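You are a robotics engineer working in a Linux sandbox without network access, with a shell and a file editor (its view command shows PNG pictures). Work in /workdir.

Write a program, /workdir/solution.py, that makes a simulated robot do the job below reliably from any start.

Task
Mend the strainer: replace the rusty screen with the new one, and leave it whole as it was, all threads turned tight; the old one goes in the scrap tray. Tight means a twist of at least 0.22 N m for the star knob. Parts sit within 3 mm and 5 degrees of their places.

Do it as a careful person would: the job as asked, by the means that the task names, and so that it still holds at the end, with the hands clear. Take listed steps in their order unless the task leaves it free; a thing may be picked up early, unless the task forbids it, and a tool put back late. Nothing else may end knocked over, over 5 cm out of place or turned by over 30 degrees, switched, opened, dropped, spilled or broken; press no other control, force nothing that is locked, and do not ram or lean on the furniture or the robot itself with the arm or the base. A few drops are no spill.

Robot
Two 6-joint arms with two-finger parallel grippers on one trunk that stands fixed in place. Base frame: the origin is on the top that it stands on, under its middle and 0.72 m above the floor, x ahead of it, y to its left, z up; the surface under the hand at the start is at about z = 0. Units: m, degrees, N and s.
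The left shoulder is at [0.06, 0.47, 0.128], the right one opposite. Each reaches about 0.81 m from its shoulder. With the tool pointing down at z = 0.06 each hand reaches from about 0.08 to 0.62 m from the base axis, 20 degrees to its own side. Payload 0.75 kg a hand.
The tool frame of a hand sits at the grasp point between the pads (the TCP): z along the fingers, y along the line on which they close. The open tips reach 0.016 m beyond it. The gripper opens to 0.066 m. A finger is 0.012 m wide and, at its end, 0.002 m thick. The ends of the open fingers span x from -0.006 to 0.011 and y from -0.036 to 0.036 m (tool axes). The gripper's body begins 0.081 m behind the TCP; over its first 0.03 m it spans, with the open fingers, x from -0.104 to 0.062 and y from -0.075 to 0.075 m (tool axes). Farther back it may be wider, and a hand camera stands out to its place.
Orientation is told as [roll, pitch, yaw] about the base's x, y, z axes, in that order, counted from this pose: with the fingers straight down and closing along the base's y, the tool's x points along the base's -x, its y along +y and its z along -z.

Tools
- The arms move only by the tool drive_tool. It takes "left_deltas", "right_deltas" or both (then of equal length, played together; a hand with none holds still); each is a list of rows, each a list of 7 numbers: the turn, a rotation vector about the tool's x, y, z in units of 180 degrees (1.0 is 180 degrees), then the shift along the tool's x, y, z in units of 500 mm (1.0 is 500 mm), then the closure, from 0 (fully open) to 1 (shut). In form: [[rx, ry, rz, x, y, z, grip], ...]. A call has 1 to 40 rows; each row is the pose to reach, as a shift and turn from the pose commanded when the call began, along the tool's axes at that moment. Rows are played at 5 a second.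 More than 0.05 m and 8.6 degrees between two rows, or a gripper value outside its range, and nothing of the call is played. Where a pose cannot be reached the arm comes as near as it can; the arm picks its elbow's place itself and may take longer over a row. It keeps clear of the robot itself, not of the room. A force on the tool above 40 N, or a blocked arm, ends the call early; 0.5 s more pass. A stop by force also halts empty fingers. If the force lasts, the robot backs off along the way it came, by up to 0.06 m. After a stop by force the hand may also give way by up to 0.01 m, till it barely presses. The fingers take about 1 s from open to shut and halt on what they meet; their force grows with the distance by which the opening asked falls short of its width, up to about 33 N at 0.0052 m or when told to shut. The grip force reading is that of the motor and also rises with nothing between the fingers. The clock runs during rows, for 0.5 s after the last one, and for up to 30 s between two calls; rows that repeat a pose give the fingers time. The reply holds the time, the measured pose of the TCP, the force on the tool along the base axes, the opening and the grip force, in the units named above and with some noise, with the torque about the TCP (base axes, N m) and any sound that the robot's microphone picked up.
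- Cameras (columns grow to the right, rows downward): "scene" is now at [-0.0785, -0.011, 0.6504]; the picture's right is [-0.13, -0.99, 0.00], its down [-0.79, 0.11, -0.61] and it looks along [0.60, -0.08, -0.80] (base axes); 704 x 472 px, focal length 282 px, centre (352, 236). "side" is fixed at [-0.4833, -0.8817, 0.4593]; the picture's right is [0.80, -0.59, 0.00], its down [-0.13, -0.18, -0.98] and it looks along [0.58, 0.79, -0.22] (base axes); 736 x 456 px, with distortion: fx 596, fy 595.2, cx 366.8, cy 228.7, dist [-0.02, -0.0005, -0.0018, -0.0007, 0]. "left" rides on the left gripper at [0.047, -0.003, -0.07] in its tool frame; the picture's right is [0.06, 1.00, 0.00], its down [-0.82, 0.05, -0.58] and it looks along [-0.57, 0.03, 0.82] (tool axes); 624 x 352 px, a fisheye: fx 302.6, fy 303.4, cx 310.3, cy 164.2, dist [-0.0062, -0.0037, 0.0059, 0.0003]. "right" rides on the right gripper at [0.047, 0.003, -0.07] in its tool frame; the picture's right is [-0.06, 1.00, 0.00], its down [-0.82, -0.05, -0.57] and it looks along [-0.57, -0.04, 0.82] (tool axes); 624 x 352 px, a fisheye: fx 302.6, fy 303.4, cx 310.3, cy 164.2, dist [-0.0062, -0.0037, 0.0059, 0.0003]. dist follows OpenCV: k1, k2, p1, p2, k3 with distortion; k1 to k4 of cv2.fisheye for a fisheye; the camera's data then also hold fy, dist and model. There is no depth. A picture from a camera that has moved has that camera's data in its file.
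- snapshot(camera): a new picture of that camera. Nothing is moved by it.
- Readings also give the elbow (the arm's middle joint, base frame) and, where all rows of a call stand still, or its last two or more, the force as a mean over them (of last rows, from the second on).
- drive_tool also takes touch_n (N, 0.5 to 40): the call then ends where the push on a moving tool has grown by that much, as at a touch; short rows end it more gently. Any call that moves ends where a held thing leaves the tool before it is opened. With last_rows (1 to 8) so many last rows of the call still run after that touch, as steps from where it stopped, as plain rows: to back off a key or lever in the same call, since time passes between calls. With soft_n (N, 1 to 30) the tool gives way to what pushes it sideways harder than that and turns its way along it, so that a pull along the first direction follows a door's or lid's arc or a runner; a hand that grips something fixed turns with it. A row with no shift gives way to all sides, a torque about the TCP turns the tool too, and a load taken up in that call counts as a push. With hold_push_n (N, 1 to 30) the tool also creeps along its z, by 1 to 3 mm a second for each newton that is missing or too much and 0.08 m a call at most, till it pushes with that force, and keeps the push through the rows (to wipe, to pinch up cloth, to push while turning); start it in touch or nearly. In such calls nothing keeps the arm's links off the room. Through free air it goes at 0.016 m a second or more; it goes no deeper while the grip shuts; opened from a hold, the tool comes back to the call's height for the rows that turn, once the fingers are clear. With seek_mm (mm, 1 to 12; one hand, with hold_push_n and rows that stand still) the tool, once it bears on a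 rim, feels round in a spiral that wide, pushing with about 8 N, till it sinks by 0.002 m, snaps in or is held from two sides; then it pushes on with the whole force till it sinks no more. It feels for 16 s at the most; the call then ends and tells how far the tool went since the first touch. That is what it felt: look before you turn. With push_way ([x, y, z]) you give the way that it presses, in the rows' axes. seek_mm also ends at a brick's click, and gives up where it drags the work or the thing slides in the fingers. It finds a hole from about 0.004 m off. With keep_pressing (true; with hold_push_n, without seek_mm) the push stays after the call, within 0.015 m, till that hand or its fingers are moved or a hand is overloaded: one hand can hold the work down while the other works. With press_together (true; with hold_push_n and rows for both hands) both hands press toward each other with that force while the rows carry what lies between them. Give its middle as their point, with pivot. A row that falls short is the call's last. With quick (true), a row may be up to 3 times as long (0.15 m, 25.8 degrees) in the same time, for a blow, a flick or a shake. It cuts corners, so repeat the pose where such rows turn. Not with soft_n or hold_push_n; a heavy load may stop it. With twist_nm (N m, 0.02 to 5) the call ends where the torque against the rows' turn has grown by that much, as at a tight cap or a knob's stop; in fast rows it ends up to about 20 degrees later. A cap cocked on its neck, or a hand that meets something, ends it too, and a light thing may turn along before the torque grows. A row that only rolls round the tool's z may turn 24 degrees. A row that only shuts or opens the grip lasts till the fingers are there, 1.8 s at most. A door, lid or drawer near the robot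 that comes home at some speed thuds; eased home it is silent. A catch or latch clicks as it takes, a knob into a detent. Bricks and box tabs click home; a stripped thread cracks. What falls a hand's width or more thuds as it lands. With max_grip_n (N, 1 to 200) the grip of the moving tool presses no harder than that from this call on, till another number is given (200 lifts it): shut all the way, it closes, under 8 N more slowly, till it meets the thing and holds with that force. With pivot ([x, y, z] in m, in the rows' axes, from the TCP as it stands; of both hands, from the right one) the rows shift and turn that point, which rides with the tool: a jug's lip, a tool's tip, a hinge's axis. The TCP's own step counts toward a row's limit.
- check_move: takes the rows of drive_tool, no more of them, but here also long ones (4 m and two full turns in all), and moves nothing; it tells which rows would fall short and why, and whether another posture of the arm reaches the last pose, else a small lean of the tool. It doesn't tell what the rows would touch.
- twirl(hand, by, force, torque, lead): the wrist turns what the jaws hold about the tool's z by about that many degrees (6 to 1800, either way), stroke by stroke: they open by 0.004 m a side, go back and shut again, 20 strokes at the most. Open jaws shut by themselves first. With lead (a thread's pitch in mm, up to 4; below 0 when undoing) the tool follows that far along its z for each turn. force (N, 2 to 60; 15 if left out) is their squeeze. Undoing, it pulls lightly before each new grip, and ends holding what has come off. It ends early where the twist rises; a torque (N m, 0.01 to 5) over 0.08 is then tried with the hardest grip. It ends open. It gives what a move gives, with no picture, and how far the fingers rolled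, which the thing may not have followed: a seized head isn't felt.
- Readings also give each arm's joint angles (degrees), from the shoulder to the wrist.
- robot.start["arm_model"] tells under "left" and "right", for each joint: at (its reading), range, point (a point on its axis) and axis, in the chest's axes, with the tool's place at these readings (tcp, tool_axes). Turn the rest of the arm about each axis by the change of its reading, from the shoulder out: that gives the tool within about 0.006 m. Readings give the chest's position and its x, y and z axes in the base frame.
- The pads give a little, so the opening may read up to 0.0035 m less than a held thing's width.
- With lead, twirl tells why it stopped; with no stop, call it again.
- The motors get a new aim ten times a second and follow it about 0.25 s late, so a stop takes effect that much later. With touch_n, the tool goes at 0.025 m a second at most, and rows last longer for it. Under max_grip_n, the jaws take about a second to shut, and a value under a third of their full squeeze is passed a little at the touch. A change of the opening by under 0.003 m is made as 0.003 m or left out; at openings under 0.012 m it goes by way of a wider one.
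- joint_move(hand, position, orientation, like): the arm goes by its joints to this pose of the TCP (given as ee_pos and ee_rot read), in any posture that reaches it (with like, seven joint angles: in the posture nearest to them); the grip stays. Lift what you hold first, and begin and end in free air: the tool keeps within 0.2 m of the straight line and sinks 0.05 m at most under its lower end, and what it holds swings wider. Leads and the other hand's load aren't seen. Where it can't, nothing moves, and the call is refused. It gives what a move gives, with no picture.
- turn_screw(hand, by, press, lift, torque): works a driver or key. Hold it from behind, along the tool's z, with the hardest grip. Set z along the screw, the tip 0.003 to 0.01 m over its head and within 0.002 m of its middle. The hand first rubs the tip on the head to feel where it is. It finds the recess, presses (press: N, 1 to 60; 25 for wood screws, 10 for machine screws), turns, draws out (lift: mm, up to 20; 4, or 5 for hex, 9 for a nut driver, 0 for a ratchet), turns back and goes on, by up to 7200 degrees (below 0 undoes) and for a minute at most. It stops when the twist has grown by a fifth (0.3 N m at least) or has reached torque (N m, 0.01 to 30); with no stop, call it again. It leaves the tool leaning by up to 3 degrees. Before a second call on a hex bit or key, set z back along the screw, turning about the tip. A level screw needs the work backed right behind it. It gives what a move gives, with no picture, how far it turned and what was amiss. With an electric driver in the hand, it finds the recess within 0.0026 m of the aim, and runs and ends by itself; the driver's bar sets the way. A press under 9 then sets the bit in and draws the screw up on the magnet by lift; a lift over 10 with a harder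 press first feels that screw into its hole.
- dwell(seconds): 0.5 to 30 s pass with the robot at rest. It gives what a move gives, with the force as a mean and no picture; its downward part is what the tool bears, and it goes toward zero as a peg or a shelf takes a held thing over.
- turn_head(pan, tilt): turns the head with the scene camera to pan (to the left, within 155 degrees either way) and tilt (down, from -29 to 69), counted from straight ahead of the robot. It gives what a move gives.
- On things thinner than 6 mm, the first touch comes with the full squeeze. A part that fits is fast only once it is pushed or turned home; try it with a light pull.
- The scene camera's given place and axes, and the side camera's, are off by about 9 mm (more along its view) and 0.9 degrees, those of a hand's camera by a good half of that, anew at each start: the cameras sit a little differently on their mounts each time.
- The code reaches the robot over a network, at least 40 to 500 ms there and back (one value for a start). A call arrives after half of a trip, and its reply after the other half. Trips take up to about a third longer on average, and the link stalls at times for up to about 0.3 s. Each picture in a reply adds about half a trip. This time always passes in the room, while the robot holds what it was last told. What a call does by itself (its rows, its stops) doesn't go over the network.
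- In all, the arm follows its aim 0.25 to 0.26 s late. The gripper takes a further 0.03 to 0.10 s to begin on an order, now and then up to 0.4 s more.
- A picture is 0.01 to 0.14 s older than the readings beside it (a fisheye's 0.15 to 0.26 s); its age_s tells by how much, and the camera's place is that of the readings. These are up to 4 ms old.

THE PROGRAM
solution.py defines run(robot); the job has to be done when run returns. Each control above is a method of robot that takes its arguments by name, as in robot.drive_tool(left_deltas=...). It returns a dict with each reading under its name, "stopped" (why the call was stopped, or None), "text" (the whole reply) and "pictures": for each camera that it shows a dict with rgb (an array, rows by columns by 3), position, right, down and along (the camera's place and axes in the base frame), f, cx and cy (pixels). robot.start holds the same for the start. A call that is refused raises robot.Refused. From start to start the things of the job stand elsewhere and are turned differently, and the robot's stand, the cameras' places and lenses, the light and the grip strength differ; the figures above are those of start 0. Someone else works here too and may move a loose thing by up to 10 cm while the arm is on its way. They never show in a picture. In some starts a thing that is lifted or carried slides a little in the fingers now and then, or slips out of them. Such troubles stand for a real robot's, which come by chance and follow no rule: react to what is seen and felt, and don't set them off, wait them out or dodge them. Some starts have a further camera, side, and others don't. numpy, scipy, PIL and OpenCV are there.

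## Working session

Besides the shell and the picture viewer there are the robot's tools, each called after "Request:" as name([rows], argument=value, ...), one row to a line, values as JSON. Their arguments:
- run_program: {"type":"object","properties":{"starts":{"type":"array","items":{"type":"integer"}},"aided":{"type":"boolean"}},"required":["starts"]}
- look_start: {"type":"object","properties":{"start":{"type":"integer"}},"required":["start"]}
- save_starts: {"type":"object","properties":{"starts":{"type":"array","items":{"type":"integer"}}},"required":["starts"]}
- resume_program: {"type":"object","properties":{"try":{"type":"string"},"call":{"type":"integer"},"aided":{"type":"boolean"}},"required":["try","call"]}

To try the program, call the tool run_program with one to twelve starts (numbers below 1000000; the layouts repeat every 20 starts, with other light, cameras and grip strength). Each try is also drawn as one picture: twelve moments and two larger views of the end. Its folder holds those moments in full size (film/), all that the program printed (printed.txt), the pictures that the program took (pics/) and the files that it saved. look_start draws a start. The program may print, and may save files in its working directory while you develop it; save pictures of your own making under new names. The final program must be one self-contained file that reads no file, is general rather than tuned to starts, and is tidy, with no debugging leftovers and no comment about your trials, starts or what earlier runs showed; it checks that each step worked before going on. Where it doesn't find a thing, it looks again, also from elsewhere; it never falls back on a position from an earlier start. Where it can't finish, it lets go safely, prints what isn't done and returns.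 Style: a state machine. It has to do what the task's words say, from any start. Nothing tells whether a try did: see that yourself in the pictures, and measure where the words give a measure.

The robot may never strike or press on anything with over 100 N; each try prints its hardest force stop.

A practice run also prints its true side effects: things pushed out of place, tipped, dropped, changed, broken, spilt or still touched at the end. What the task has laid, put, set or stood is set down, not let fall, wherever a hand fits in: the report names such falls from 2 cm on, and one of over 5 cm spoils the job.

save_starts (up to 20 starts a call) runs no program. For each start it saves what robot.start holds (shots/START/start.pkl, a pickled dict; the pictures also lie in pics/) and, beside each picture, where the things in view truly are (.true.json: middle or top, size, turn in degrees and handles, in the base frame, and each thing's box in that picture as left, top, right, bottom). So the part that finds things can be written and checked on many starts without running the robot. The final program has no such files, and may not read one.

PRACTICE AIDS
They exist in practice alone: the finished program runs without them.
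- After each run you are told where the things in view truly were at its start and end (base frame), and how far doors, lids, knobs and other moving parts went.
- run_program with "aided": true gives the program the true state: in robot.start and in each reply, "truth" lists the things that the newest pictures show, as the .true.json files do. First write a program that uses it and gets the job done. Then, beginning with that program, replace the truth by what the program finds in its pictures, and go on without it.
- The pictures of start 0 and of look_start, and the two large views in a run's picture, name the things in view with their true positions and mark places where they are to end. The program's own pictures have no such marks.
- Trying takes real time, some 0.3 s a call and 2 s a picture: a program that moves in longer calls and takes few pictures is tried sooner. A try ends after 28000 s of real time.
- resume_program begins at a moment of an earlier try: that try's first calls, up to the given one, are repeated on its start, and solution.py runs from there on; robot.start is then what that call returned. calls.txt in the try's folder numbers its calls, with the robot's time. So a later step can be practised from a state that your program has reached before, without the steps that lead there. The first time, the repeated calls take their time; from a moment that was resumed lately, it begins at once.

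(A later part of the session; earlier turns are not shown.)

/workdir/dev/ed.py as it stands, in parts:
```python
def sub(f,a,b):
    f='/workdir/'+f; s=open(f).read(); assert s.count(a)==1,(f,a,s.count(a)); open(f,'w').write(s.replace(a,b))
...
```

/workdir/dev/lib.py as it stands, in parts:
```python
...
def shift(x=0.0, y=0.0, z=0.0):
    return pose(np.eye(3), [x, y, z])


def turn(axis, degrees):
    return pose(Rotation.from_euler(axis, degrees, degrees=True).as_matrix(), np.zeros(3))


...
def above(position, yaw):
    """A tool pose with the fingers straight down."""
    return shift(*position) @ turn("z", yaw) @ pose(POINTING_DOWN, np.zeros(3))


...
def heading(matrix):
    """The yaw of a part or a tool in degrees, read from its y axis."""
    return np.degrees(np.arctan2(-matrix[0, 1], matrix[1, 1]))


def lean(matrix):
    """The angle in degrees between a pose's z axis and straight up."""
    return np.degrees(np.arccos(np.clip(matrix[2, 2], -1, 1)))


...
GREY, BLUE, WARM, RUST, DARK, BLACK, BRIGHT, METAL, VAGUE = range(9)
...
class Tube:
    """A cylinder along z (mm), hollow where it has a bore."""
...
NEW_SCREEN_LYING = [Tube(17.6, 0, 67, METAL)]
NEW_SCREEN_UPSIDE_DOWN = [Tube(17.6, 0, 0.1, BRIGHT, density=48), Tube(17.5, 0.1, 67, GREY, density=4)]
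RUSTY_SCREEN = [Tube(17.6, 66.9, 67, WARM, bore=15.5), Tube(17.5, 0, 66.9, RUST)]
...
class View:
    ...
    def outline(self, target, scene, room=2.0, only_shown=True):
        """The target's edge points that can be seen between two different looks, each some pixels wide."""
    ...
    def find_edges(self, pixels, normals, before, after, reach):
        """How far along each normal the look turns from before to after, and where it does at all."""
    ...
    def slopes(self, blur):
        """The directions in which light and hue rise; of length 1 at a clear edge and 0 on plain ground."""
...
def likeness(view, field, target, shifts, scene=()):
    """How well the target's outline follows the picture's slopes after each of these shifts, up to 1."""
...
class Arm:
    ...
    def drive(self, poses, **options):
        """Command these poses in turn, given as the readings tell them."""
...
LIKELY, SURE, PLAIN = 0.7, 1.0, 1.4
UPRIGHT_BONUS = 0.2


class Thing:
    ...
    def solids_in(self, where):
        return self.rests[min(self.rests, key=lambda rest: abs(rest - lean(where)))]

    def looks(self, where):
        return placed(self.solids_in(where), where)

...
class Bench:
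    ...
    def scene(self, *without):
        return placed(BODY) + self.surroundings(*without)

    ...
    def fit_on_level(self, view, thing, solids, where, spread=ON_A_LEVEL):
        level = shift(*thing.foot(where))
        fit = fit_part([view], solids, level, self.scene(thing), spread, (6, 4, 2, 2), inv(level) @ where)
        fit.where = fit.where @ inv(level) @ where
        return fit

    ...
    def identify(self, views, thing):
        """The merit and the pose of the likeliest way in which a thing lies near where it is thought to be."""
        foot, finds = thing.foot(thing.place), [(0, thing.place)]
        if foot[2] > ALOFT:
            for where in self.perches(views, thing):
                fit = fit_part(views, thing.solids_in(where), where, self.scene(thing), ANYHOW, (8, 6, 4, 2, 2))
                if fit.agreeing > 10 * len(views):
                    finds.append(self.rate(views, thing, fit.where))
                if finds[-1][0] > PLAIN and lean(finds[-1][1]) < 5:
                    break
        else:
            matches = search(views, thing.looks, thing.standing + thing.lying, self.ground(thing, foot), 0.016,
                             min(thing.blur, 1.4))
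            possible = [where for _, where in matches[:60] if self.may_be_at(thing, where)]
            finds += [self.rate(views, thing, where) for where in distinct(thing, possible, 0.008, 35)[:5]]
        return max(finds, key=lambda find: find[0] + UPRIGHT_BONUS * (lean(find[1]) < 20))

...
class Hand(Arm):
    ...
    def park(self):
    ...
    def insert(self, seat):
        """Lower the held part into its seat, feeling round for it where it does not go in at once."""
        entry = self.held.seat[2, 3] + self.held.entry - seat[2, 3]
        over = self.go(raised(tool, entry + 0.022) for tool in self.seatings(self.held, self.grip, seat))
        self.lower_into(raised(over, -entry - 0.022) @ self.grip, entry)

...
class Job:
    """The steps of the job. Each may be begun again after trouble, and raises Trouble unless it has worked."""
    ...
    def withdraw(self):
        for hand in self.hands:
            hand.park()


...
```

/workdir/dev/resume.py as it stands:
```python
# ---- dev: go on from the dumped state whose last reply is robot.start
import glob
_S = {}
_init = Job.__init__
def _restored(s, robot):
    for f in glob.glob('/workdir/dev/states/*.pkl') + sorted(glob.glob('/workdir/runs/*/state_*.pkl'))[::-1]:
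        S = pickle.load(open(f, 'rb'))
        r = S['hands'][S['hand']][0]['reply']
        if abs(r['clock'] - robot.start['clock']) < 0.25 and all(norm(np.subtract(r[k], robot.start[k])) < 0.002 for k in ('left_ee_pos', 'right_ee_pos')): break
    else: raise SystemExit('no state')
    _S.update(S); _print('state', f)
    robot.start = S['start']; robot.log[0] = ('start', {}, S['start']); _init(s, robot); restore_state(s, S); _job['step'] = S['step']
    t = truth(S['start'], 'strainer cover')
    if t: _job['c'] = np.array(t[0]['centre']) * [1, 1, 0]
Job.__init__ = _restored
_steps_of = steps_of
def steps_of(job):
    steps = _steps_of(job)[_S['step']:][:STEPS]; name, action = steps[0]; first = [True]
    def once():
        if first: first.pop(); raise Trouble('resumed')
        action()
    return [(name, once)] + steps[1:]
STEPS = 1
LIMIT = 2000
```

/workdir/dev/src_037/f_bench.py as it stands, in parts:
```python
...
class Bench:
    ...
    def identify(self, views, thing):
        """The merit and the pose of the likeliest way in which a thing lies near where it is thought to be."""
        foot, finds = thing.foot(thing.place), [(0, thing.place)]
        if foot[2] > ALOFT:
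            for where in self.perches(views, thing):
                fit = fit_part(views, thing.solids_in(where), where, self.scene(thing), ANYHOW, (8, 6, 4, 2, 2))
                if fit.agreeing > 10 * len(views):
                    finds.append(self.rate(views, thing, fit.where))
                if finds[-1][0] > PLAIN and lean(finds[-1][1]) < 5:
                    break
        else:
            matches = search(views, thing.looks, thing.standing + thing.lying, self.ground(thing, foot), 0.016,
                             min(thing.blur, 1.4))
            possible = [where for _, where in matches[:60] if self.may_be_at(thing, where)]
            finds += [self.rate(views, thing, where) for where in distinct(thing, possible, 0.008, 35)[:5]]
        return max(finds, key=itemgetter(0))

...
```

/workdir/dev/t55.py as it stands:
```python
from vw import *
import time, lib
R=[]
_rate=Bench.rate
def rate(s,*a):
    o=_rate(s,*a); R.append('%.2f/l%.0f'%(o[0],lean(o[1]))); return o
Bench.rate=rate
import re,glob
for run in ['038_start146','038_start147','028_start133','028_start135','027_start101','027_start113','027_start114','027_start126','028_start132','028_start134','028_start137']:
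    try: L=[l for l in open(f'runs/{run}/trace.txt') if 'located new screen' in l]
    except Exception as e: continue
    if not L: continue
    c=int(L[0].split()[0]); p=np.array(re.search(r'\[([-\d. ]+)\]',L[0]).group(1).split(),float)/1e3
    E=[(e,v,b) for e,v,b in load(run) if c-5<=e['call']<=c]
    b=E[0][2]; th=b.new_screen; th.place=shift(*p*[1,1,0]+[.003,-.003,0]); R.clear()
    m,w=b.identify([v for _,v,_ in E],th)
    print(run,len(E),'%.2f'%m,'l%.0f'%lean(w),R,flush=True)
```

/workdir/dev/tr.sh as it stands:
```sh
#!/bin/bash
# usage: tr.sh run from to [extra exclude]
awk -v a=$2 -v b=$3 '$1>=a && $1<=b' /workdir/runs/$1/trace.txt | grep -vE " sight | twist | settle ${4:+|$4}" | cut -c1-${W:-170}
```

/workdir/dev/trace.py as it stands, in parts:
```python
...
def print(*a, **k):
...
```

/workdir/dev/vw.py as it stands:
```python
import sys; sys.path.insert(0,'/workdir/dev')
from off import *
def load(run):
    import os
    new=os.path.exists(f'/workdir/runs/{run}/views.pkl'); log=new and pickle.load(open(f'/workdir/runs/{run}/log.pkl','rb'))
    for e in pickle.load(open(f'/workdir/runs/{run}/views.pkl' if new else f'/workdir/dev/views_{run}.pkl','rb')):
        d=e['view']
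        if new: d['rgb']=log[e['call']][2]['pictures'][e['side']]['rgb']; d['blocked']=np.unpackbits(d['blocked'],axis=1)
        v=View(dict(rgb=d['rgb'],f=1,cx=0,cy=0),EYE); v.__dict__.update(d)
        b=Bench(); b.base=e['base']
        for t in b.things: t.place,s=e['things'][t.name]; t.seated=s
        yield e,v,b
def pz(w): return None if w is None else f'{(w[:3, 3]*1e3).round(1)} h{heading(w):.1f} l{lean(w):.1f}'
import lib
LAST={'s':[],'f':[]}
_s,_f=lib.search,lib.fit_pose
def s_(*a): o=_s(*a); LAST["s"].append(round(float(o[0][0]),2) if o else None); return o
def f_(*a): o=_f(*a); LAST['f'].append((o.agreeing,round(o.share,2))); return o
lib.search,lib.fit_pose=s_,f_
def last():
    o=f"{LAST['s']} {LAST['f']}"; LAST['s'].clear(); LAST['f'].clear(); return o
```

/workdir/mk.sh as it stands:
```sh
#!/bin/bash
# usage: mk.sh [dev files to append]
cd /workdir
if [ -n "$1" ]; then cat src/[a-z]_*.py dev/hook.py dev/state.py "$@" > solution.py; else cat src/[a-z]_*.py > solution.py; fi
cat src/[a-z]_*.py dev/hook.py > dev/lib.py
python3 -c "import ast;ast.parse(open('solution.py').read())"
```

View /workdir/view/a.png

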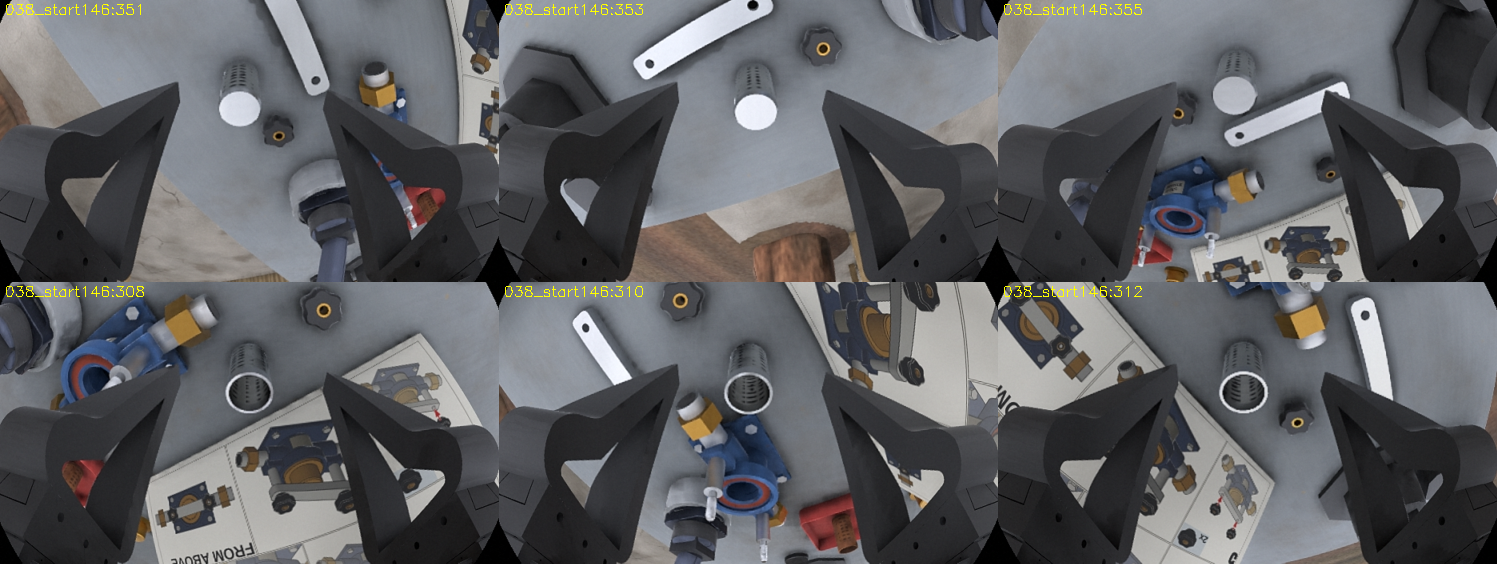

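```bash
cd /workdir; cat > dev/t56.py <<'EOF'
from vw import *
import time, lib
E=[(e,v,b) for e,v,b in load('038_start146') if e['call'] in (351,353,355)]
b=E[0][2]; th=b.new_screen; th.place=None; V=[v for _,v,_ in E]
for w in (shift(-.128,.154,0), shift(-.128,.154,.067)@turn('x',180)):
    for v in V:
        f=b.fit_on_level(v,th,th.solids_in(w),w)
        print(pz(f.where),f.agreeing,round(f.share,2),likeness(v,v.slopes(1.0),th.looks(f.where),np.zeros((1,3)),b.scene(th)))
    print(b.rate(V,th,w)[0])
print({t.name:pz(t.place) for t in b.things})
EOF
python3 dev/t56.py
```

```text
[-129.3  152.5   -1. ] h-0.0 l0.1 45 0.2 [-0.06]
[-129.4  154.5   -1. ] h-0.0 l0.1 28 0.12 [-0.02]
[-126.4  153.7   -1. ] h-0.0 l0.1 39 0.18 [-0.12]Traceback (most recent call last):
  File "/workdir/dev/t56.py", line 9, in <module>
    print(b.rate(V,th,w)[0])
          ~~~~~~^^^^^^^^
  File "/workdir/dev/lib.py", line 1104, in rate
    return merit - 100 * discord, thing.turned_back(where @ from_vector(steps.mean(0)))
                                  ~~~~~~~~~~~~~~~~~^^^^^^^^^^^^^^^^^^^^^^^^^^^^^^^^^^^^
  File "/workdir/dev/lib.py", line 911, in turned_back
    return where @ turn("z", round((heading(self.place) - heading(where)) / self.period) * self.period)
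                                    ~~~~~~~^^^^^^^^^^^^
  File "/workdir/dev/lib.py", line 62, in heading
    return np.degrees(np.arctan2(-matrix[0, 1], matrix[1, 1]))
                                  ~~~~~~^^^^^^
TypeError: 'NoneType' object is not subscriptable
```

```bash
cd /workdir; sed -i 's/th.place=None; V/th.place=shift(-.128,.154,0); V/' dev/t56.py; python3 dev/t56.py; dev/tr.sh 038_start146 345 357
```

```text
[-129.3  152.5   -1. ] h-0.0 l0.1 45 0.2 [-0.06]
[-129.4  154.5   -1. ] h-0.0 l0.1 28 0.12 [-0.02]
[-126.4  153.7   -1. ] h-0.0 l0.1 39 0.18 [-0.12]
0.0999315322551697
[-129.   152.1   65.9] h-180.0 l179.9 49 0.4 [0.7]
[-129.4  154.7   65.9] h-180.0 l179.9 28 0.23 [0.69]
[-126.4  153.5   65.7] h-180.0 l179.9 55 0.47 [0.49]
0.9982569183582098
{'left star knob': '[-118.9   80.9   -0.1] h-45.0 l0.0', 'right star knob': '[ 42.1 199.4  -0.1] h-135.0 l0.0', 'clamp bar': '[-59.  177.9   0.7] h0.1 l0.1', 'cover': '[ 260.9 -238.1   -0.3] h-45.0 l0.1', 'rusty screen': '[  89.  -224.1    4. ] h-14.8 l0.2', 'new screen': '[-128.  154.    0.] h-0.0 l0.0', 'scrap tray': '[  89.7 -225.2   -0.4] h0.1 l0.0', 'leaflet': '[232.6 109.7   0. ] h8.1 l0.0'}
348 t716 let go [-124.5  152.9  116.5] h-135.0 l133.2
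350 t720 left go [-98.7 193.3 151.2] h-120.0 l180.0 off [-0.5 -0.1  3.3] w 0.0659 [105. -24. 127.   3.  74. -15.]
352 t725 left go [-84.  138.6 151.2] h150.0 l180.0 off [-0.1 -0.9 -1.7] w 0.0659 [  99.  -12.  118.    4.   73. -111.]
354 t732 left go [-153.3  178.6  151.2] h-30.0 l180.0 off [ 1.6 -0.1  1. ] w 0.0659 [115. -17. 121.   3.  73.  85.]
355 t732   rate new screen 3 0.65 [-111.7  164.3   17.2] h179 l90
357 t737 left go [-145.1  186.6  255. ] h-30.0 l180.0 off [-0.6  1.1  1.4] w 0.0659 [115. -20. 105.   3.  94.  85.]
```

```bash
cd /workdir; cat >> dev/t56.py <<'EOF'
ims=[]
w=shift(-.128,.154,.067)@turn('x',180)
for v in V:
    f=b.fit_on_level(v,th,th.solids_in(w),w)
    pts,pix,nor,bef,aft=v.outline(th.looks(f.where),b.scene(th))
    off,found=v.find_edges(pix,nor,bef,aft,2)
    print(len(pts),np.round(off[:48],1),found[:48]*1,bef[:48],aft[:48])
    c=pix.mean(0).round().astype(int); s=6
    im=cv2.resize(v.rgb[c[1]-45:c[1]+35,c[0]-40:c[0]+40],None,fx=s,fy=s,interpolation=cv2.INTER_CUBIC)
    for p in pix: cv2.circle(im,tuple(((p-c+[40,45]+.5)*s-.5).round().astype(int)),1,(255,0,0),-1)
    ims.append(im)
cv2.imwrite('view/a.png',np.hstack(ims)[...,::-1])
EOF
python3 dev/t56.py | tail -22
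```

```text
[-129.3  152.5   -1. ] h-0.0 l0.1 45 0.2 [-0.06]
[-129.4  154.5   -1. ] h-0.0 l0.1 28 0.12 [-0.02]
[-126.4  153.7   -1. ] h-0.0 l0.1 39 0.18 [-0.12]
0.0999315322551697
[-129.   152.1   65.9] h-180.0 l179.9 49 0.4 [0.7]
[-129.4  154.7   65.9] h-180.0 l179.9 28 0.23 [0.69]
[-126.4  153.5   65.7] h-180.0 l179.9 55 0.47 [0.49]
0.9982569183582098
{'left star knob': '[-118.9   80.9   -0.1] h-45.0 l0.0', 'right star knob': '[ 42.1 199.4  -0.1] h-135.0 l0.0', 'clamp bar': '[-59.  177.9   0.7] h0.1 l0.1', 'cover': '[ 260.9 -238.1   -0.3] h-45.0 l0.1', 'rusty screen': '[  89.  -224.1    4. ] h-14.8 l0.2', 'new screen': '[-128.  154.    0.] h-0.0 l0.0', 'scrap tray': '[  89.7 -225.2   -0.4] h0.1 l0.0', 'leaflet': '[232.6 109.7   0. ] h8.1 l0.0'}
121 [ 0.5  0.4  0.6  1.4  1.8  1.9  1.9  2.   2.4  2.6  2.5  2.7  2.7  2.9  2.9  2.8  2.9  3.1  2.9  2.9  3.   2.9  2.9  2.6  2.2  2.7  2.7  2.3  2.   1.7  1.7  1.3  0.9  0.7  0.7  0.2  0.3  0.1 -0.
 -0.1 -0.2 -0.  -0.4 -0.2 -0.   0.1  0.5  0.7] [1 1 1 1 1 1 1 1 1 1 1 1 1 1 1 1 1 1 1 1 1 1 1 1 1 1 1 1 1 1 1 1 1 1 1 1 1 1 1 1 1 1 1 1 1 1 1 1] [0 0 0 0 0 0 0 0 0 0 0 0 0 0 0 0 0 0 0 0 0 0 0 0 0 0 0 0 0 0 0 0 0 0 0 0 0 0 0 0 0 0 0 0 0 0 0 0] [6 6 6 6 6 6 6 6 6 6 6 6 6 6 6 6 6 6 6 6 6 6 6 6 6 6 6 6 6 6 6 6 6 6 6 6 6 6 6 6 6 6 6 6 6 6 6 6]
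120 [-0.2 -0.2 -0.1 -0.1 -0.  -0.2 -0.   0.   0.1  0.2  0.6  1.   1.2  1.1  1.5  2.   2.2  2.3  2.   2.3  2.6  2.6  2.7  2.9  2.9  2.9  2.9  3.   2.9  3.   3.   3.   2.9  3.   2.9  2.4  2.5  2.7  2.5
  2.2  1.6  1.4  1.5  1.3  0.8  0.6  0.3  0.1] [1 1 1 1 1 1 1 1 1 1 1 1 1 1 1 1 1 1 1 1 1 1 1 1 1 1 1 1 1 1 1 1 1 1 1 1 1 1 1 1 1 1 1 1 1 1 1 1] [0 0 0 0 0 0 0 0 0 0 0 0 0 0 0 0 0 0 0 0 0 0 0 0 0 0 0 0 0 0 0 0 0 0 0 0 0 0 0 0 0 0 0 0 0 0 0 0] [6 6 6 6 6 6 6 6 6 6 6 6 6 6 6 6 6 6 6 6 6 6 6 6 6 6 6 6 6 6 6 6 6 6 6 6 6 6 6 6 6 6 6 6 6 6 6 6]
116 [ 3.2  3.1  2.9  2.9  3.   3.   2.9  2.7  2.6  2.5  2.4  2.   2.   1.9  1.6  1.5  1.1  0.5  0.3  0.3  0.  -0.1 -0.2 -0.3 -0.2 -0.3 -0.1 -0.1 -0.   0.1  0.3  0.4  0.6  1.1  1.2  1.2  0.2  0.3  2.5
  3.1  3.   3.   3.1  3.1  2.9  3.1  3.1  3.1] [1 1 1 1 1 1 1 1 1 1 1 1 1 1 1 1 1 1 1 1 1 1 1 1 1 1 1 1 1 1 1 1 1 1 1 1 1 1 1 1 1 1 1 1 1 1 1 1] [0 0 0 0 0 0 0 0 0 0 0 0 0 0 0 0 0 0 0 0 0 0 0 0 0 0 0 0 0 0 0 0 0 0 0 0 0 0 0 0 0 0 0 0 0 0 0 0] [6 6 6 6 6 6 6 6 6 6 6 6 6 6 6 6 6 6 6 6 6 6 6 6 6 6 6 6 6 6 6 6 6 6 6 6 6 6 6 6 6 6 6 6 6 6 6 6]
```

View /workdir/view/a.png

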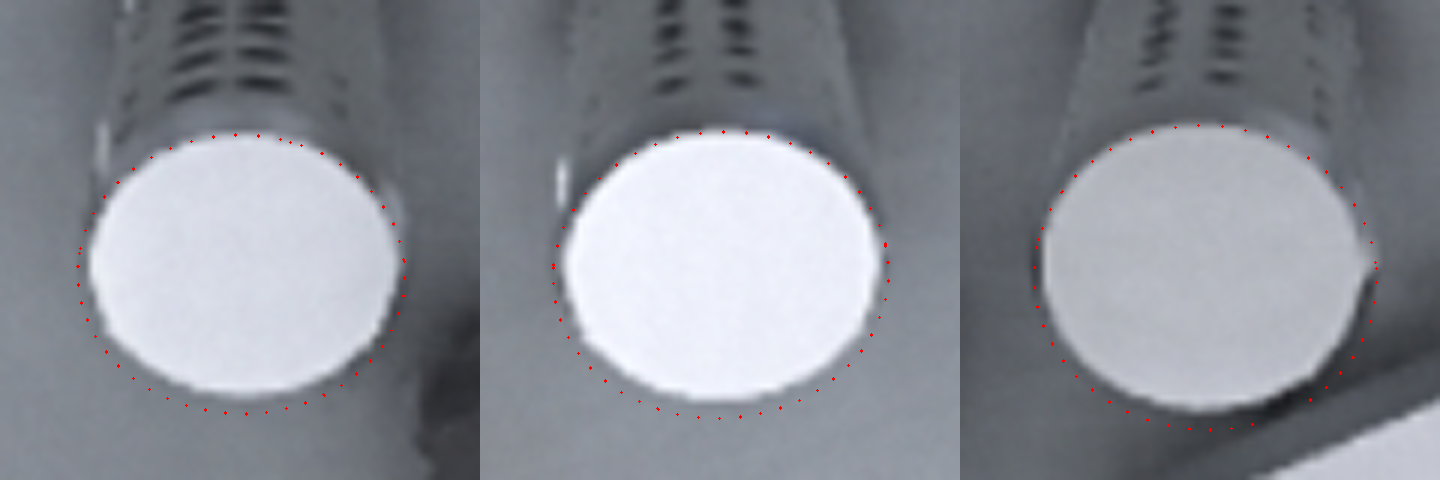

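```bash
cd /workdir; cat > /tmp/e5.py <<'EOF'
import sys; sys.path.insert(0,'/workdir/dev')
from ed import *
sub('c_parts','NEW_SCREEN_UPSIDE_DOWN = [Tube(17.6, 0, 0.1, BRIGHT, density=48), Tube(17.5, 0.1, 67, GREY, density=4)]','NEW_SCREEN_UPSIDE_DOWN = [Tube(16.6, 0, 0.1, BRIGHT, density=48), Tube(17.5, 1, 67, GREY, density=4)]')
sub('f_bench','UPRIGHT_BONUS = 0.2\n','')
sub('f_bench','return max(finds, key=lambda find: find[0] + UPRIGHT_BONUS * (lean(find[1]) < 20))','return max(finds, key=itemgetter(0))')
EOF
cat dev/ed.py; python3 /tmp/e5.py; ./mk.sh dev/trace.py dev/resume.py; python3 dev/t56.py | head -8; python3 dev/t55.py
```

```text
def sub(f,a,b):
    f='/workdir/'+f; s=open(f).read(); assert s.count(a)==1,(f,a,s.count(a)); open(f,'w').write(s.replace(a,b))
def cut(f,a,b,new):
    f='/workdir/'+f; s=open(f).read(); i=s.index(a); j=s.index(b,i+1) if b else len(s); open(f,'w').write(s[:i]+new+s[j:])
[-129.3  152.5   -1. ] h-0.0 l0.1 45 0.2 [-0.06]
[-129.4  154.5   -1. ] h-0.0 l0.1 28 0.12 [-0.02]
[-126.4  153.7   -1. ] h-0.0 l0.1 39 0.18 [-0.12]
0.0999315322551697
[-129.   152.1   65.9] h-180.0 l179.9 49 0.4 [0.7]
[-129.4  154.7   65.9] h-180.0 l179.9 28 0.23 [0.69]
[-126.4  153.5   65.7] h-180.0 l179.9 55 0.47 [0.49]
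0.9982569183582098
038_start146 3 1.95 l0 ['1.95/l0', '1.95/l180', '0.61/l90', '0.45/l90', '0.27/l90']
038_start147 3 1.92 l0 ['1.92/l0', '1.93/l180', '0.49/l90', '0.50/l90', '0.46/l90']
028_start135 3 1.89 l0 ['1.89/l0', '1.90/l180', '0.42/l90', '0.31/l90', '0.54/l90']
027_start101 3 1.92 l0 ['1.92/l0', '1.92/l180', '0.35/l90', '0.31/l90', '0.42/l90']
027_start113 3 1.92 l0 ['1.92/l0', '1.91/l180', '0.50/l90', '0.46/l90', '0.56/l90']
027_start114 3 1.91 l0 ['1.91/l0', '1.92/l180', '0.42/l90', '0.60/l90', '0.22/l90']
027_start126 3 1.95 l0 ['1.95/l0', '1.96/l180', '0.60/l90', '0.60/l90', '0.47/l90']
028_start132 3 1.95 l0 ['1.95/l0', '1.96/l180', '0.71/l90', '0.48/l90', '0.58/l90']
028_start134 3 1.92 l0 ['1.92/l0', '1.92/l180', '0.31/l90', '0.49/l90', '0.47/l90']
028_start137 3 1.93 l0 ['1.93/l0', '1.94/l180', '0.32/l90', '0.36/l90', '0.17/l90']Traceback (most recent call last):
  File "/tmp/e5.py", line 3, in <module>
    sub('c_parts','NEW_SCREEN_UPSIDE_DOWN = [Tube(17.6, 0, 0.1, BRIGHT, density=48), Tube(17.5, 0.1, 67, GREY, density=4)]','NEW_SCREEN_UPSIDE_DOWN = [Tube(16.6, 0, 0.1, BRIGHT, density=48), Tube(17.5, 1, 67, GREY, density=4)]')
    ~~~^^^^^^^^^^^^^^^^^^^^^^^^^^^^^^^^^^^^^^^^^^^^^^^^^^^^^^^^^^^^^^^^^^^^^^^^^^^^^^^^^^^^^^^^^^^^^^^^^^^^^^^^^^^^^^^^^^^^^^^^^^^^^^^^^^^^^^^^^^^^^^^^^^^^^^^^^^^^^^^^^^^^^^^^^^^^^^^^^^^^^^^^^^^^^^^^^^^^^^^^^^^^^^^^^^^^^^^^^^^^^
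  File "/workdir/dev/ed.py", line 2, in sub
    f='/workdir/'+f; s=open(f).read(); assert s.count(a)==1,(f,a,s.count(a)); open(f,'w').write(s.replace(a,b))
                       ~~~~^^^
FileNotFoundError: [Errno 2] No such file or directory: '/workdir/c_parts'
```

```bash
cd /workdir; sed -i "s#'c_parts'#'src/c_parts.py'#; s#'f_bench'#'src/f_bench.py'#" /tmp/e5.py; python3 /tmp/e5.py; ./mk.sh dev/trace.py dev/resume.py; python3 dev/t56.py | head -8; python3 dev/t55.py
```

```text
[-129.3  152.5   -1. ] h-0.0 l0.1 45 0.2 [-0.06]
[-129.4  154.5   -1. ] h-0.0 l0.1 28 0.12 [-0.02]
[-126.4  153.7   -1. ] h-0.0 l0.1 39 0.18 [-0.12]
0.0999315322551697
[-128.1  153.    65.7] h-180.0 l179.7 120 1.0 [0.93]
[-128.5  154.2   65.4] h-180.0 l179.8 120 1.0 [0.95]
[-127.8  154.    66. ] h-180.0 l179.7 107 0.89 [0.94]
1.903622322936733
038_start146 3 1.95 l0 ['1.95/l0', '0.61/l90', '0.45/l90', '0.27/l90', '0.51/l90']
038_start147 3 1.92 l0 ['1.92/l0', '0.49/l90', '0.50/l90', '0.46/l90', '0.30/l90']
028_start135 3 1.89 l0 ['1.89/l0', '0.42/l90', '0.31/l90', '0.54/l90', '0.22/l90']
027_start101 3 1.92 l0 ['1.92/l0', '0.35/l90', '0.31/l90', '0.42/l90', '0.44/l90']
027_start113 3 1.92 l0 ['1.92/l0', '0.50/l90', '0.46/l90', '0.56/l90', '0.46/l90']
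027_start114 3 1.91 l0 ['1.91/l0', '0.42/l90', '0.60/l90', '0.22/l90', '0.26/l90']
027_start126 3 1.95 l0 ['1.95/l0', '0.60/l90', '0.60/l90', '0.47/l90', '0.37/l90']
028_start132 3 1.95 l0 ['1.95/l0', '0.71/l90', '0.48/l90', '0.58/l90', '0.53/l90']
028_start134 3 1.92 l0 ['1.92/l0', '0.31/l90', '0.49/l90', '0.47/l90', '0.43/l90']
028_start137 3 1.93 l0 ['1.93/l0', '0.32/l90', '0.36/l90', '0.17/l90', '0.27/l90']
```

Request:
resume_program(try="038_start148", call=201, aided=true)

```text
start 148: the program ran to its end; ended at 611 s after 41 calls; force stops 0; side effects: none; picture: runs/040_start148/film.png
truly, at the start (base frame, m): new screen middle [0.232, 0.284, 0.034], turned 98.0 degrees; strainer cover middle [0.2, 0.0, 0.075], turned -90.0 degrees; clamp bar middle [0.2, 0.0, 0.1], turned -90.0 degrees; star knob middle [0.2, 0.056, 0.118], turned -90.0 degrees; star knob middle [0.2, -0.056, 0.118], turned -90.0 degrees; scrap tray top [0.29, -0.225, 0.004], turned -90.0 degrees; leaflet middle [0.494, 0.037, 0.133], turned -93.0 degrees; scrap tray middle [0.29, -0.225, 0.015], turned -90.0 degrees; burner cap middle [0.16, -0.36, 0.009], turned -102.0 degrees
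truly, at the end (base frame, m): new screen middle [0.232, 0.284, 0.034], turned 98.0 degrees; strainer cover middle [0.142, -0.199, 0.019], turned -90.0 degrees; clamp bar middle [0.444, -0.316, 0.007], turned -90.0 degrees; star knob middle [0.322, 0.212, 0.012], turned 151.0 degrees; star knob middle [0.323, -0.377, 0.012], turned 73.0 degrees; rusty screen middle [0.29, -0.22, 0.022], turned -91.0 degrees; scrap tray top [0.29, -0.225, 0.004], turned -90.0 degrees; scrap tray middle [0.29, -0.225, 0.015], turned -90.0 degrees; burner cap middle [0.16, -0.36, 0.009], turned -102.0 degrees; leaflet middle [0.494, 0.037, 0.133], turned -93.0 degrees
state /workdir/runs/038_start148/state_201.pkl
0 trouble: resumed
calls 42 clock 610.1 real 77 cpu 12
```

```bash
cd /workdir; dev/tr.sh 040_start148 0 100; grep -n "out of reach" -r runs/038_start146/calls.txt | head; grep -n "^44[0-9]" runs/038_start146/calls.txt | cut -c1-250; ls runs/038_start146/state_*; grep "##" runs/038_start146/trace.txt | tail -20
```

```text
0 t0 ## trouble: resumed
4 t517 right go [ 110.  -260.4  231.5] h120.0 l180.0 off [ 0.4 -1.3 10.5] w 0.066 [ 38.  -7.  96.   3.  91. -80.]
6 t522 right go [  55.4 -245.7  231.5] h30.0 l180.0 off [-1.8 -1.5  5.2] w 0.066 [ 47. -13. 102.   2.  90.  19.]
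8 t527 right go [  70.  -191.1  231.5] h-60.0 l180.0 off [-0.6  0.3  1. ] w 0.066 [ 52.  -2.  91.   2.  91. 114.]
9 t527   rate scrap tray 3 1.76 [  89.8 -225.8   15. ] h-0 l0
9 t527   rate scrap tray 3 0.87 [  79.4 -216.4   15.5] h-90 l0
9 t527 located scrap tray [  89.8 -225.8   15. ] h-0 l0 [[90, -225, 15, -90.0, 0]]
9 t527 tray_floor [0. 0.]
11 t533 right go [ 25.3 -42.9 255. ] h-30.0 l180.0 off [-1.9  1.7 -2. ] w 0.066 [ 68.  22.  55.   1. 105. 100.]
12 t533 spot rusty screen [] [0.21] [[-16, -5, 73, -72.0, 67]]
14 t539 right go [-34.6  20.  199.7] h-30.0 l180.0 off [-2.6  1.3 -1.4] w 0.066 [ 77.  31.  51.   1.  99. 109.]
16 t544 right go [-20.  -34.6 199.7] h60.0 l180.0 off [-0.5 -0.6  1.6] w 0.066 [74. 18. 71.  1. 92. 16.]
18 t549 right go [ 34.6 -20.  199.7] h150.0 l180.0 off [ 1.8 -0.6 -0.4] w 0.066 [ 68.  26.  58.   2.  97. -80.]
19 t549   rate rusty screen 3 1.84 [-15.4  -4.8  73.3] h-72 l67
19 t549   rate rusty screen 3 1.84 [-15.4  -4.8  73.3] h-72 l67
19 t549   rate rusty screen 3 1.63 [-17.1  -4.3  70.1] h-65 l55
19 t549   rate rusty screen 3 1.82 [-15.4  -4.7  71.6] h-79 l71
19 t549 located rusty screen [-15.4  -4.8  73.3] h-72 l67 [[-16, -5, 73, -72.0, 67]]
21 t563 right go [-17.8  -5.5 132.2] h17.0 l168.0 off [ 1.  -0.6 -0.5] w 0.0541 [70. 31. 65. 11. 93. 55.]
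26 t573 sink [0.6 0.8 0.5] F [1.3, 1.4, 2.9]
28 t577 lift rusty screen grip [-36.9   0.   17.2] h88.2 l100.9 w 0.0343
29 t582 right go [  83.9 -225.8   76.6] h-0.3 l169.1 off [0.9 0.4 1.5] w 0.0343 [ 51.  -2. 123.  -8.  53.  59.]
31 t584 tray_floor [0. 0.]
34 t592 let go [  81.6 -223.    82.4] h-1.0 l169.5
36 t597 right go [  49.8 -225.8  231.5] h-0.0 l180.0 off [ 1.8 -0.6 -1.1] w 0.066 [ 50.  -9. 100.   2.  91.  52.]
38 t602 right go [  89.8 -265.8  231.5] h90.0 l180.0 off [-0.7 -0.7  3.5] w 0.066 [ 40. -10. 100.   2.  91. -48.]
40 t610 right go [  89.8 -185.8  231.5] h-90.0 l180.0 off [-0.7  1.3 -1.8] w 0.066 [ 50.   2.  88.   2.  92. 142.]
41 t610   rate scrap tray 3 1.63 [  90.2 -225.8   15. ] h0 l0
41 t610   rate scrap tray 3 0.79 [ 100.4 -216.6   15.5] h-90 l0
41 t610   rate scrap tray 3 0.75 [  86.1 -223.3   15.5] h-5 l0
41 t610 located scrap tray [  90.2 -225.8   15. ] h0 l0 [[90, -225, 15, -90.0, 0]]
41 t610 tray_floor [0.46 0.46]
41 t610 ## done: scrap the rusty screen
440:440 1000.3 s drive_tool
441:441 1000.3 s snapshot
442:442 1001.4 s drive_tool
443:443 1003.6 s drive_tool
444:444 1012.3 s drive_tool
445:445 1014.6 s drive_tool
446:446 1016.0 s turn_head
447:447 1017.0 s dwell
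448:448 1017.1 s snapshot
449:449 1027.7 s drive_tool
runs/038_start146/state_266.pkl
runs/038_start146/state_322.pkl
runs/038_start146/state_441.pkl
runs/038_start146/state_498.pkl
runs/038_start146/state_522.pkl
runs/038_start146/state_617.pkl
runs/038_start146/state_661.pkl
runs/038_start146/state_702.pkl
runs/038_start146/state_730.pkl
runs/038_start146/state_791.pkl
runs/038_start146/state_836.pkl
8 t7 ## done: look over the bench
133 t238 ## done: unscrew the right star knob
209 t385 ## done: unscrew the left star knob
224 t415 ## done: lift off the clamp bar
250 t483 ## done: lift off the cover
265 t518 ## INJECT rusty screen row 9 of 14
266 t524 ## trouble: the right arm was stopped: injected
304 t602 ## done: scrap the rusty screen
321 t643 ## INJECT new screen row 3 of 19
322 t647 ## trouble: the left arm was stopped: injected
441 t1000 ## trouble: the left arm cannot reach
498 t1220 ## trouble: the left hand does not get to its place
522 t1290 ## trouble: the new screen is not where it was
617 t1475 ## trouble: the right hand met something: stopped in row 3 (right hand): the force on the tool passed its limit at 40 N (the readings are from after the stop); the commanded pose is now the measured one
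661 t1625 ## trouble: the fingers missed the new screen
702 t1730 ## trouble: the right hand does not get to its place
730 t1796 ## trouble: the right arm was stopped: stopped in row 37 (right hand): the force on the tool passed its limit at 60 N (the readings are from after the stop); the commanded pose is now the measured one
791 t1975 ## trouble: the fingers missed the new screen
836 t2080 ## trouble: the right hand does not get to its place
840 t2087 ## not done: put in the new screen; put on the cover; put on the clamp bar; screw on the left star knob; screw on the right star knob; take the hands away
```

```bash
cd /workdir; cat > dev/e15.py <<'EOF'
def run(robot):
    job = Job(robot); job.withdraw()
    for h in job.hands:
        s = 1 if h.side == 'left' else -1
        print(h.side, 'at', h.read_pose[:3, 3].round(4), 'cmd', h.command[:3, 3].round(4), 'sag', np.degrees(h.sag).round(2))
        ok = h.drive([above((0.2, s * 0.6, 0.33), 0), above((0.2, s * 1.15, 0.33), 0)])
        print(ok, h.reply['stopped'], h.reply['text'][:300])
        print(' at', h.read_pose[:3, 3].round(4), 'cmd', h.command[:3, 3].round(4), np.degrees(h.joints).round())
        h.parked = False; h.park()
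        print(' at', h.read_pose[:3, 3].round(4), heading(h.read_pose), lean(h.read_pose), 'cmd', h.command[:3, 3].round(4))
EOF
./mk.sh dev/e15.py
```

```text
(no output)
```

Request:
run_program(starts=[149], aided=true)

```text
start 149: the program ran to its end; ended at 27 s after 8 calls; force stops 0; side effects: none; picture: runs/041_start149/film.png
truly, at the start (base frame, m): new screen middle [0.114, 0.105, 0.034], turned -67.0 degrees; strainer cover middle [0.2, 0.1, 0.075], turned -90.0 degrees; clamp bar middle [0.2, 0.1, 0.1], turned -90.0 degrees; star knob middle [0.2, 0.156, 0.118], turned -90.0 degrees; star knob middle [0.2, 0.044, 0.118], turned -90.0 degrees; scrap tray top [0.29, -0.125, 0.004], turned -90.0 degrees; leaflet middle [0.506, 0.099, 0.133], turned -97.0 degrees; burner cap middle [0.16, -0.26, 0.009], turned -102.0 degrees
truly, at the end (base frame, m): new screen middle [0.114, 0.105, 0.034], turned -67.0 degrees; strainer cover middle [0.2, 0.1, 0.075], turned -90.0 degrees; clamp bar middle [0.2, 0.1, 0.1], turned -90.0 degrees; star knob middle [0.2, 0.156, 0.118], turned -90.0 degrees; star knob middle [0.2, 0.044, 0.118], turned -90.0 degrees; scrap tray top [0.29, -0.125, 0.004], turned -90.0 degrees; burner cap middle [0.16, -0.26, 0.009], turned -102.0 degrees; scrap tray middle [0.29, -0.125, 0.015], turned -90.0 degrees
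left at [0.2  0.36 0.33] cmd [0.2  0.36 0.33] sag [-0.13  0.23 -0.04  0.04  0.1  -0.16]
False None clock: 10.1
left_ee_pos: [0.2046, 0.9091, 0.3194]
left_ee_rot: [0.7, -1.1, -0.1]
left_ft_force: [-1.2, -3.3, -0.5]
left_torque: [0.37, -0.14, 0.0]
left_width: 0.066
left_gripper_force: 0.1
left_joint angles: [-72.2, 32.5, 0.0, 23.1, 1.0, 123.5, -71.7]
left_elbow: [0.1252, 0.6709, 0.349]
right_ee_pos
 at [0.2  0.91 0.32] cmd [0.2  0.91 0.32] [-72.  33.  23.   1. 124. -72.]
 at [0.2  0.36 0.33] 0.09563662149526068 179.2928977063112 cmd [0.2  0.36 0.33]
right at [ 0.2  -0.36  0.33] cmd [ 0.2  -0.36  0.33] sag [-0.21  0.39 -0.08  0.16 -0.04 -0.14]
False None clock: 20.9
left_ee_pos: [0.201, 0.3606, 0.3276]
left_ee_rot: [0.4, 0.5, 0.0]
left_ft_force: [6.0, -2.4, 3.9]
left_torque: [0.13, 0.09, -0.05]
left_width: 0.066
left_gripper_force: 0.0
left_joint angles: [37.9, -30.0, 0.0, 98.5, 0.0, 112.1, 37.9]
left_elbow: [-0.0181, 0.53, 0.4179]
right_ee_pos: [0.
 at [ 0.2  -0.9   0.32] cmd [ 0.2  -0.9   0.32] [-72.  32.  24.   1. 125. -72.]
 at [ 0.2  -0.36  0.33] 0.0006981267386336362 179.58768963445416 cmd [ 0.2  -0.36  0.33]
```

```bash
cd /workdir; cp -r src dev/src_041; ./mk.sh dev/trace.py
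```

```text
(no output)
```

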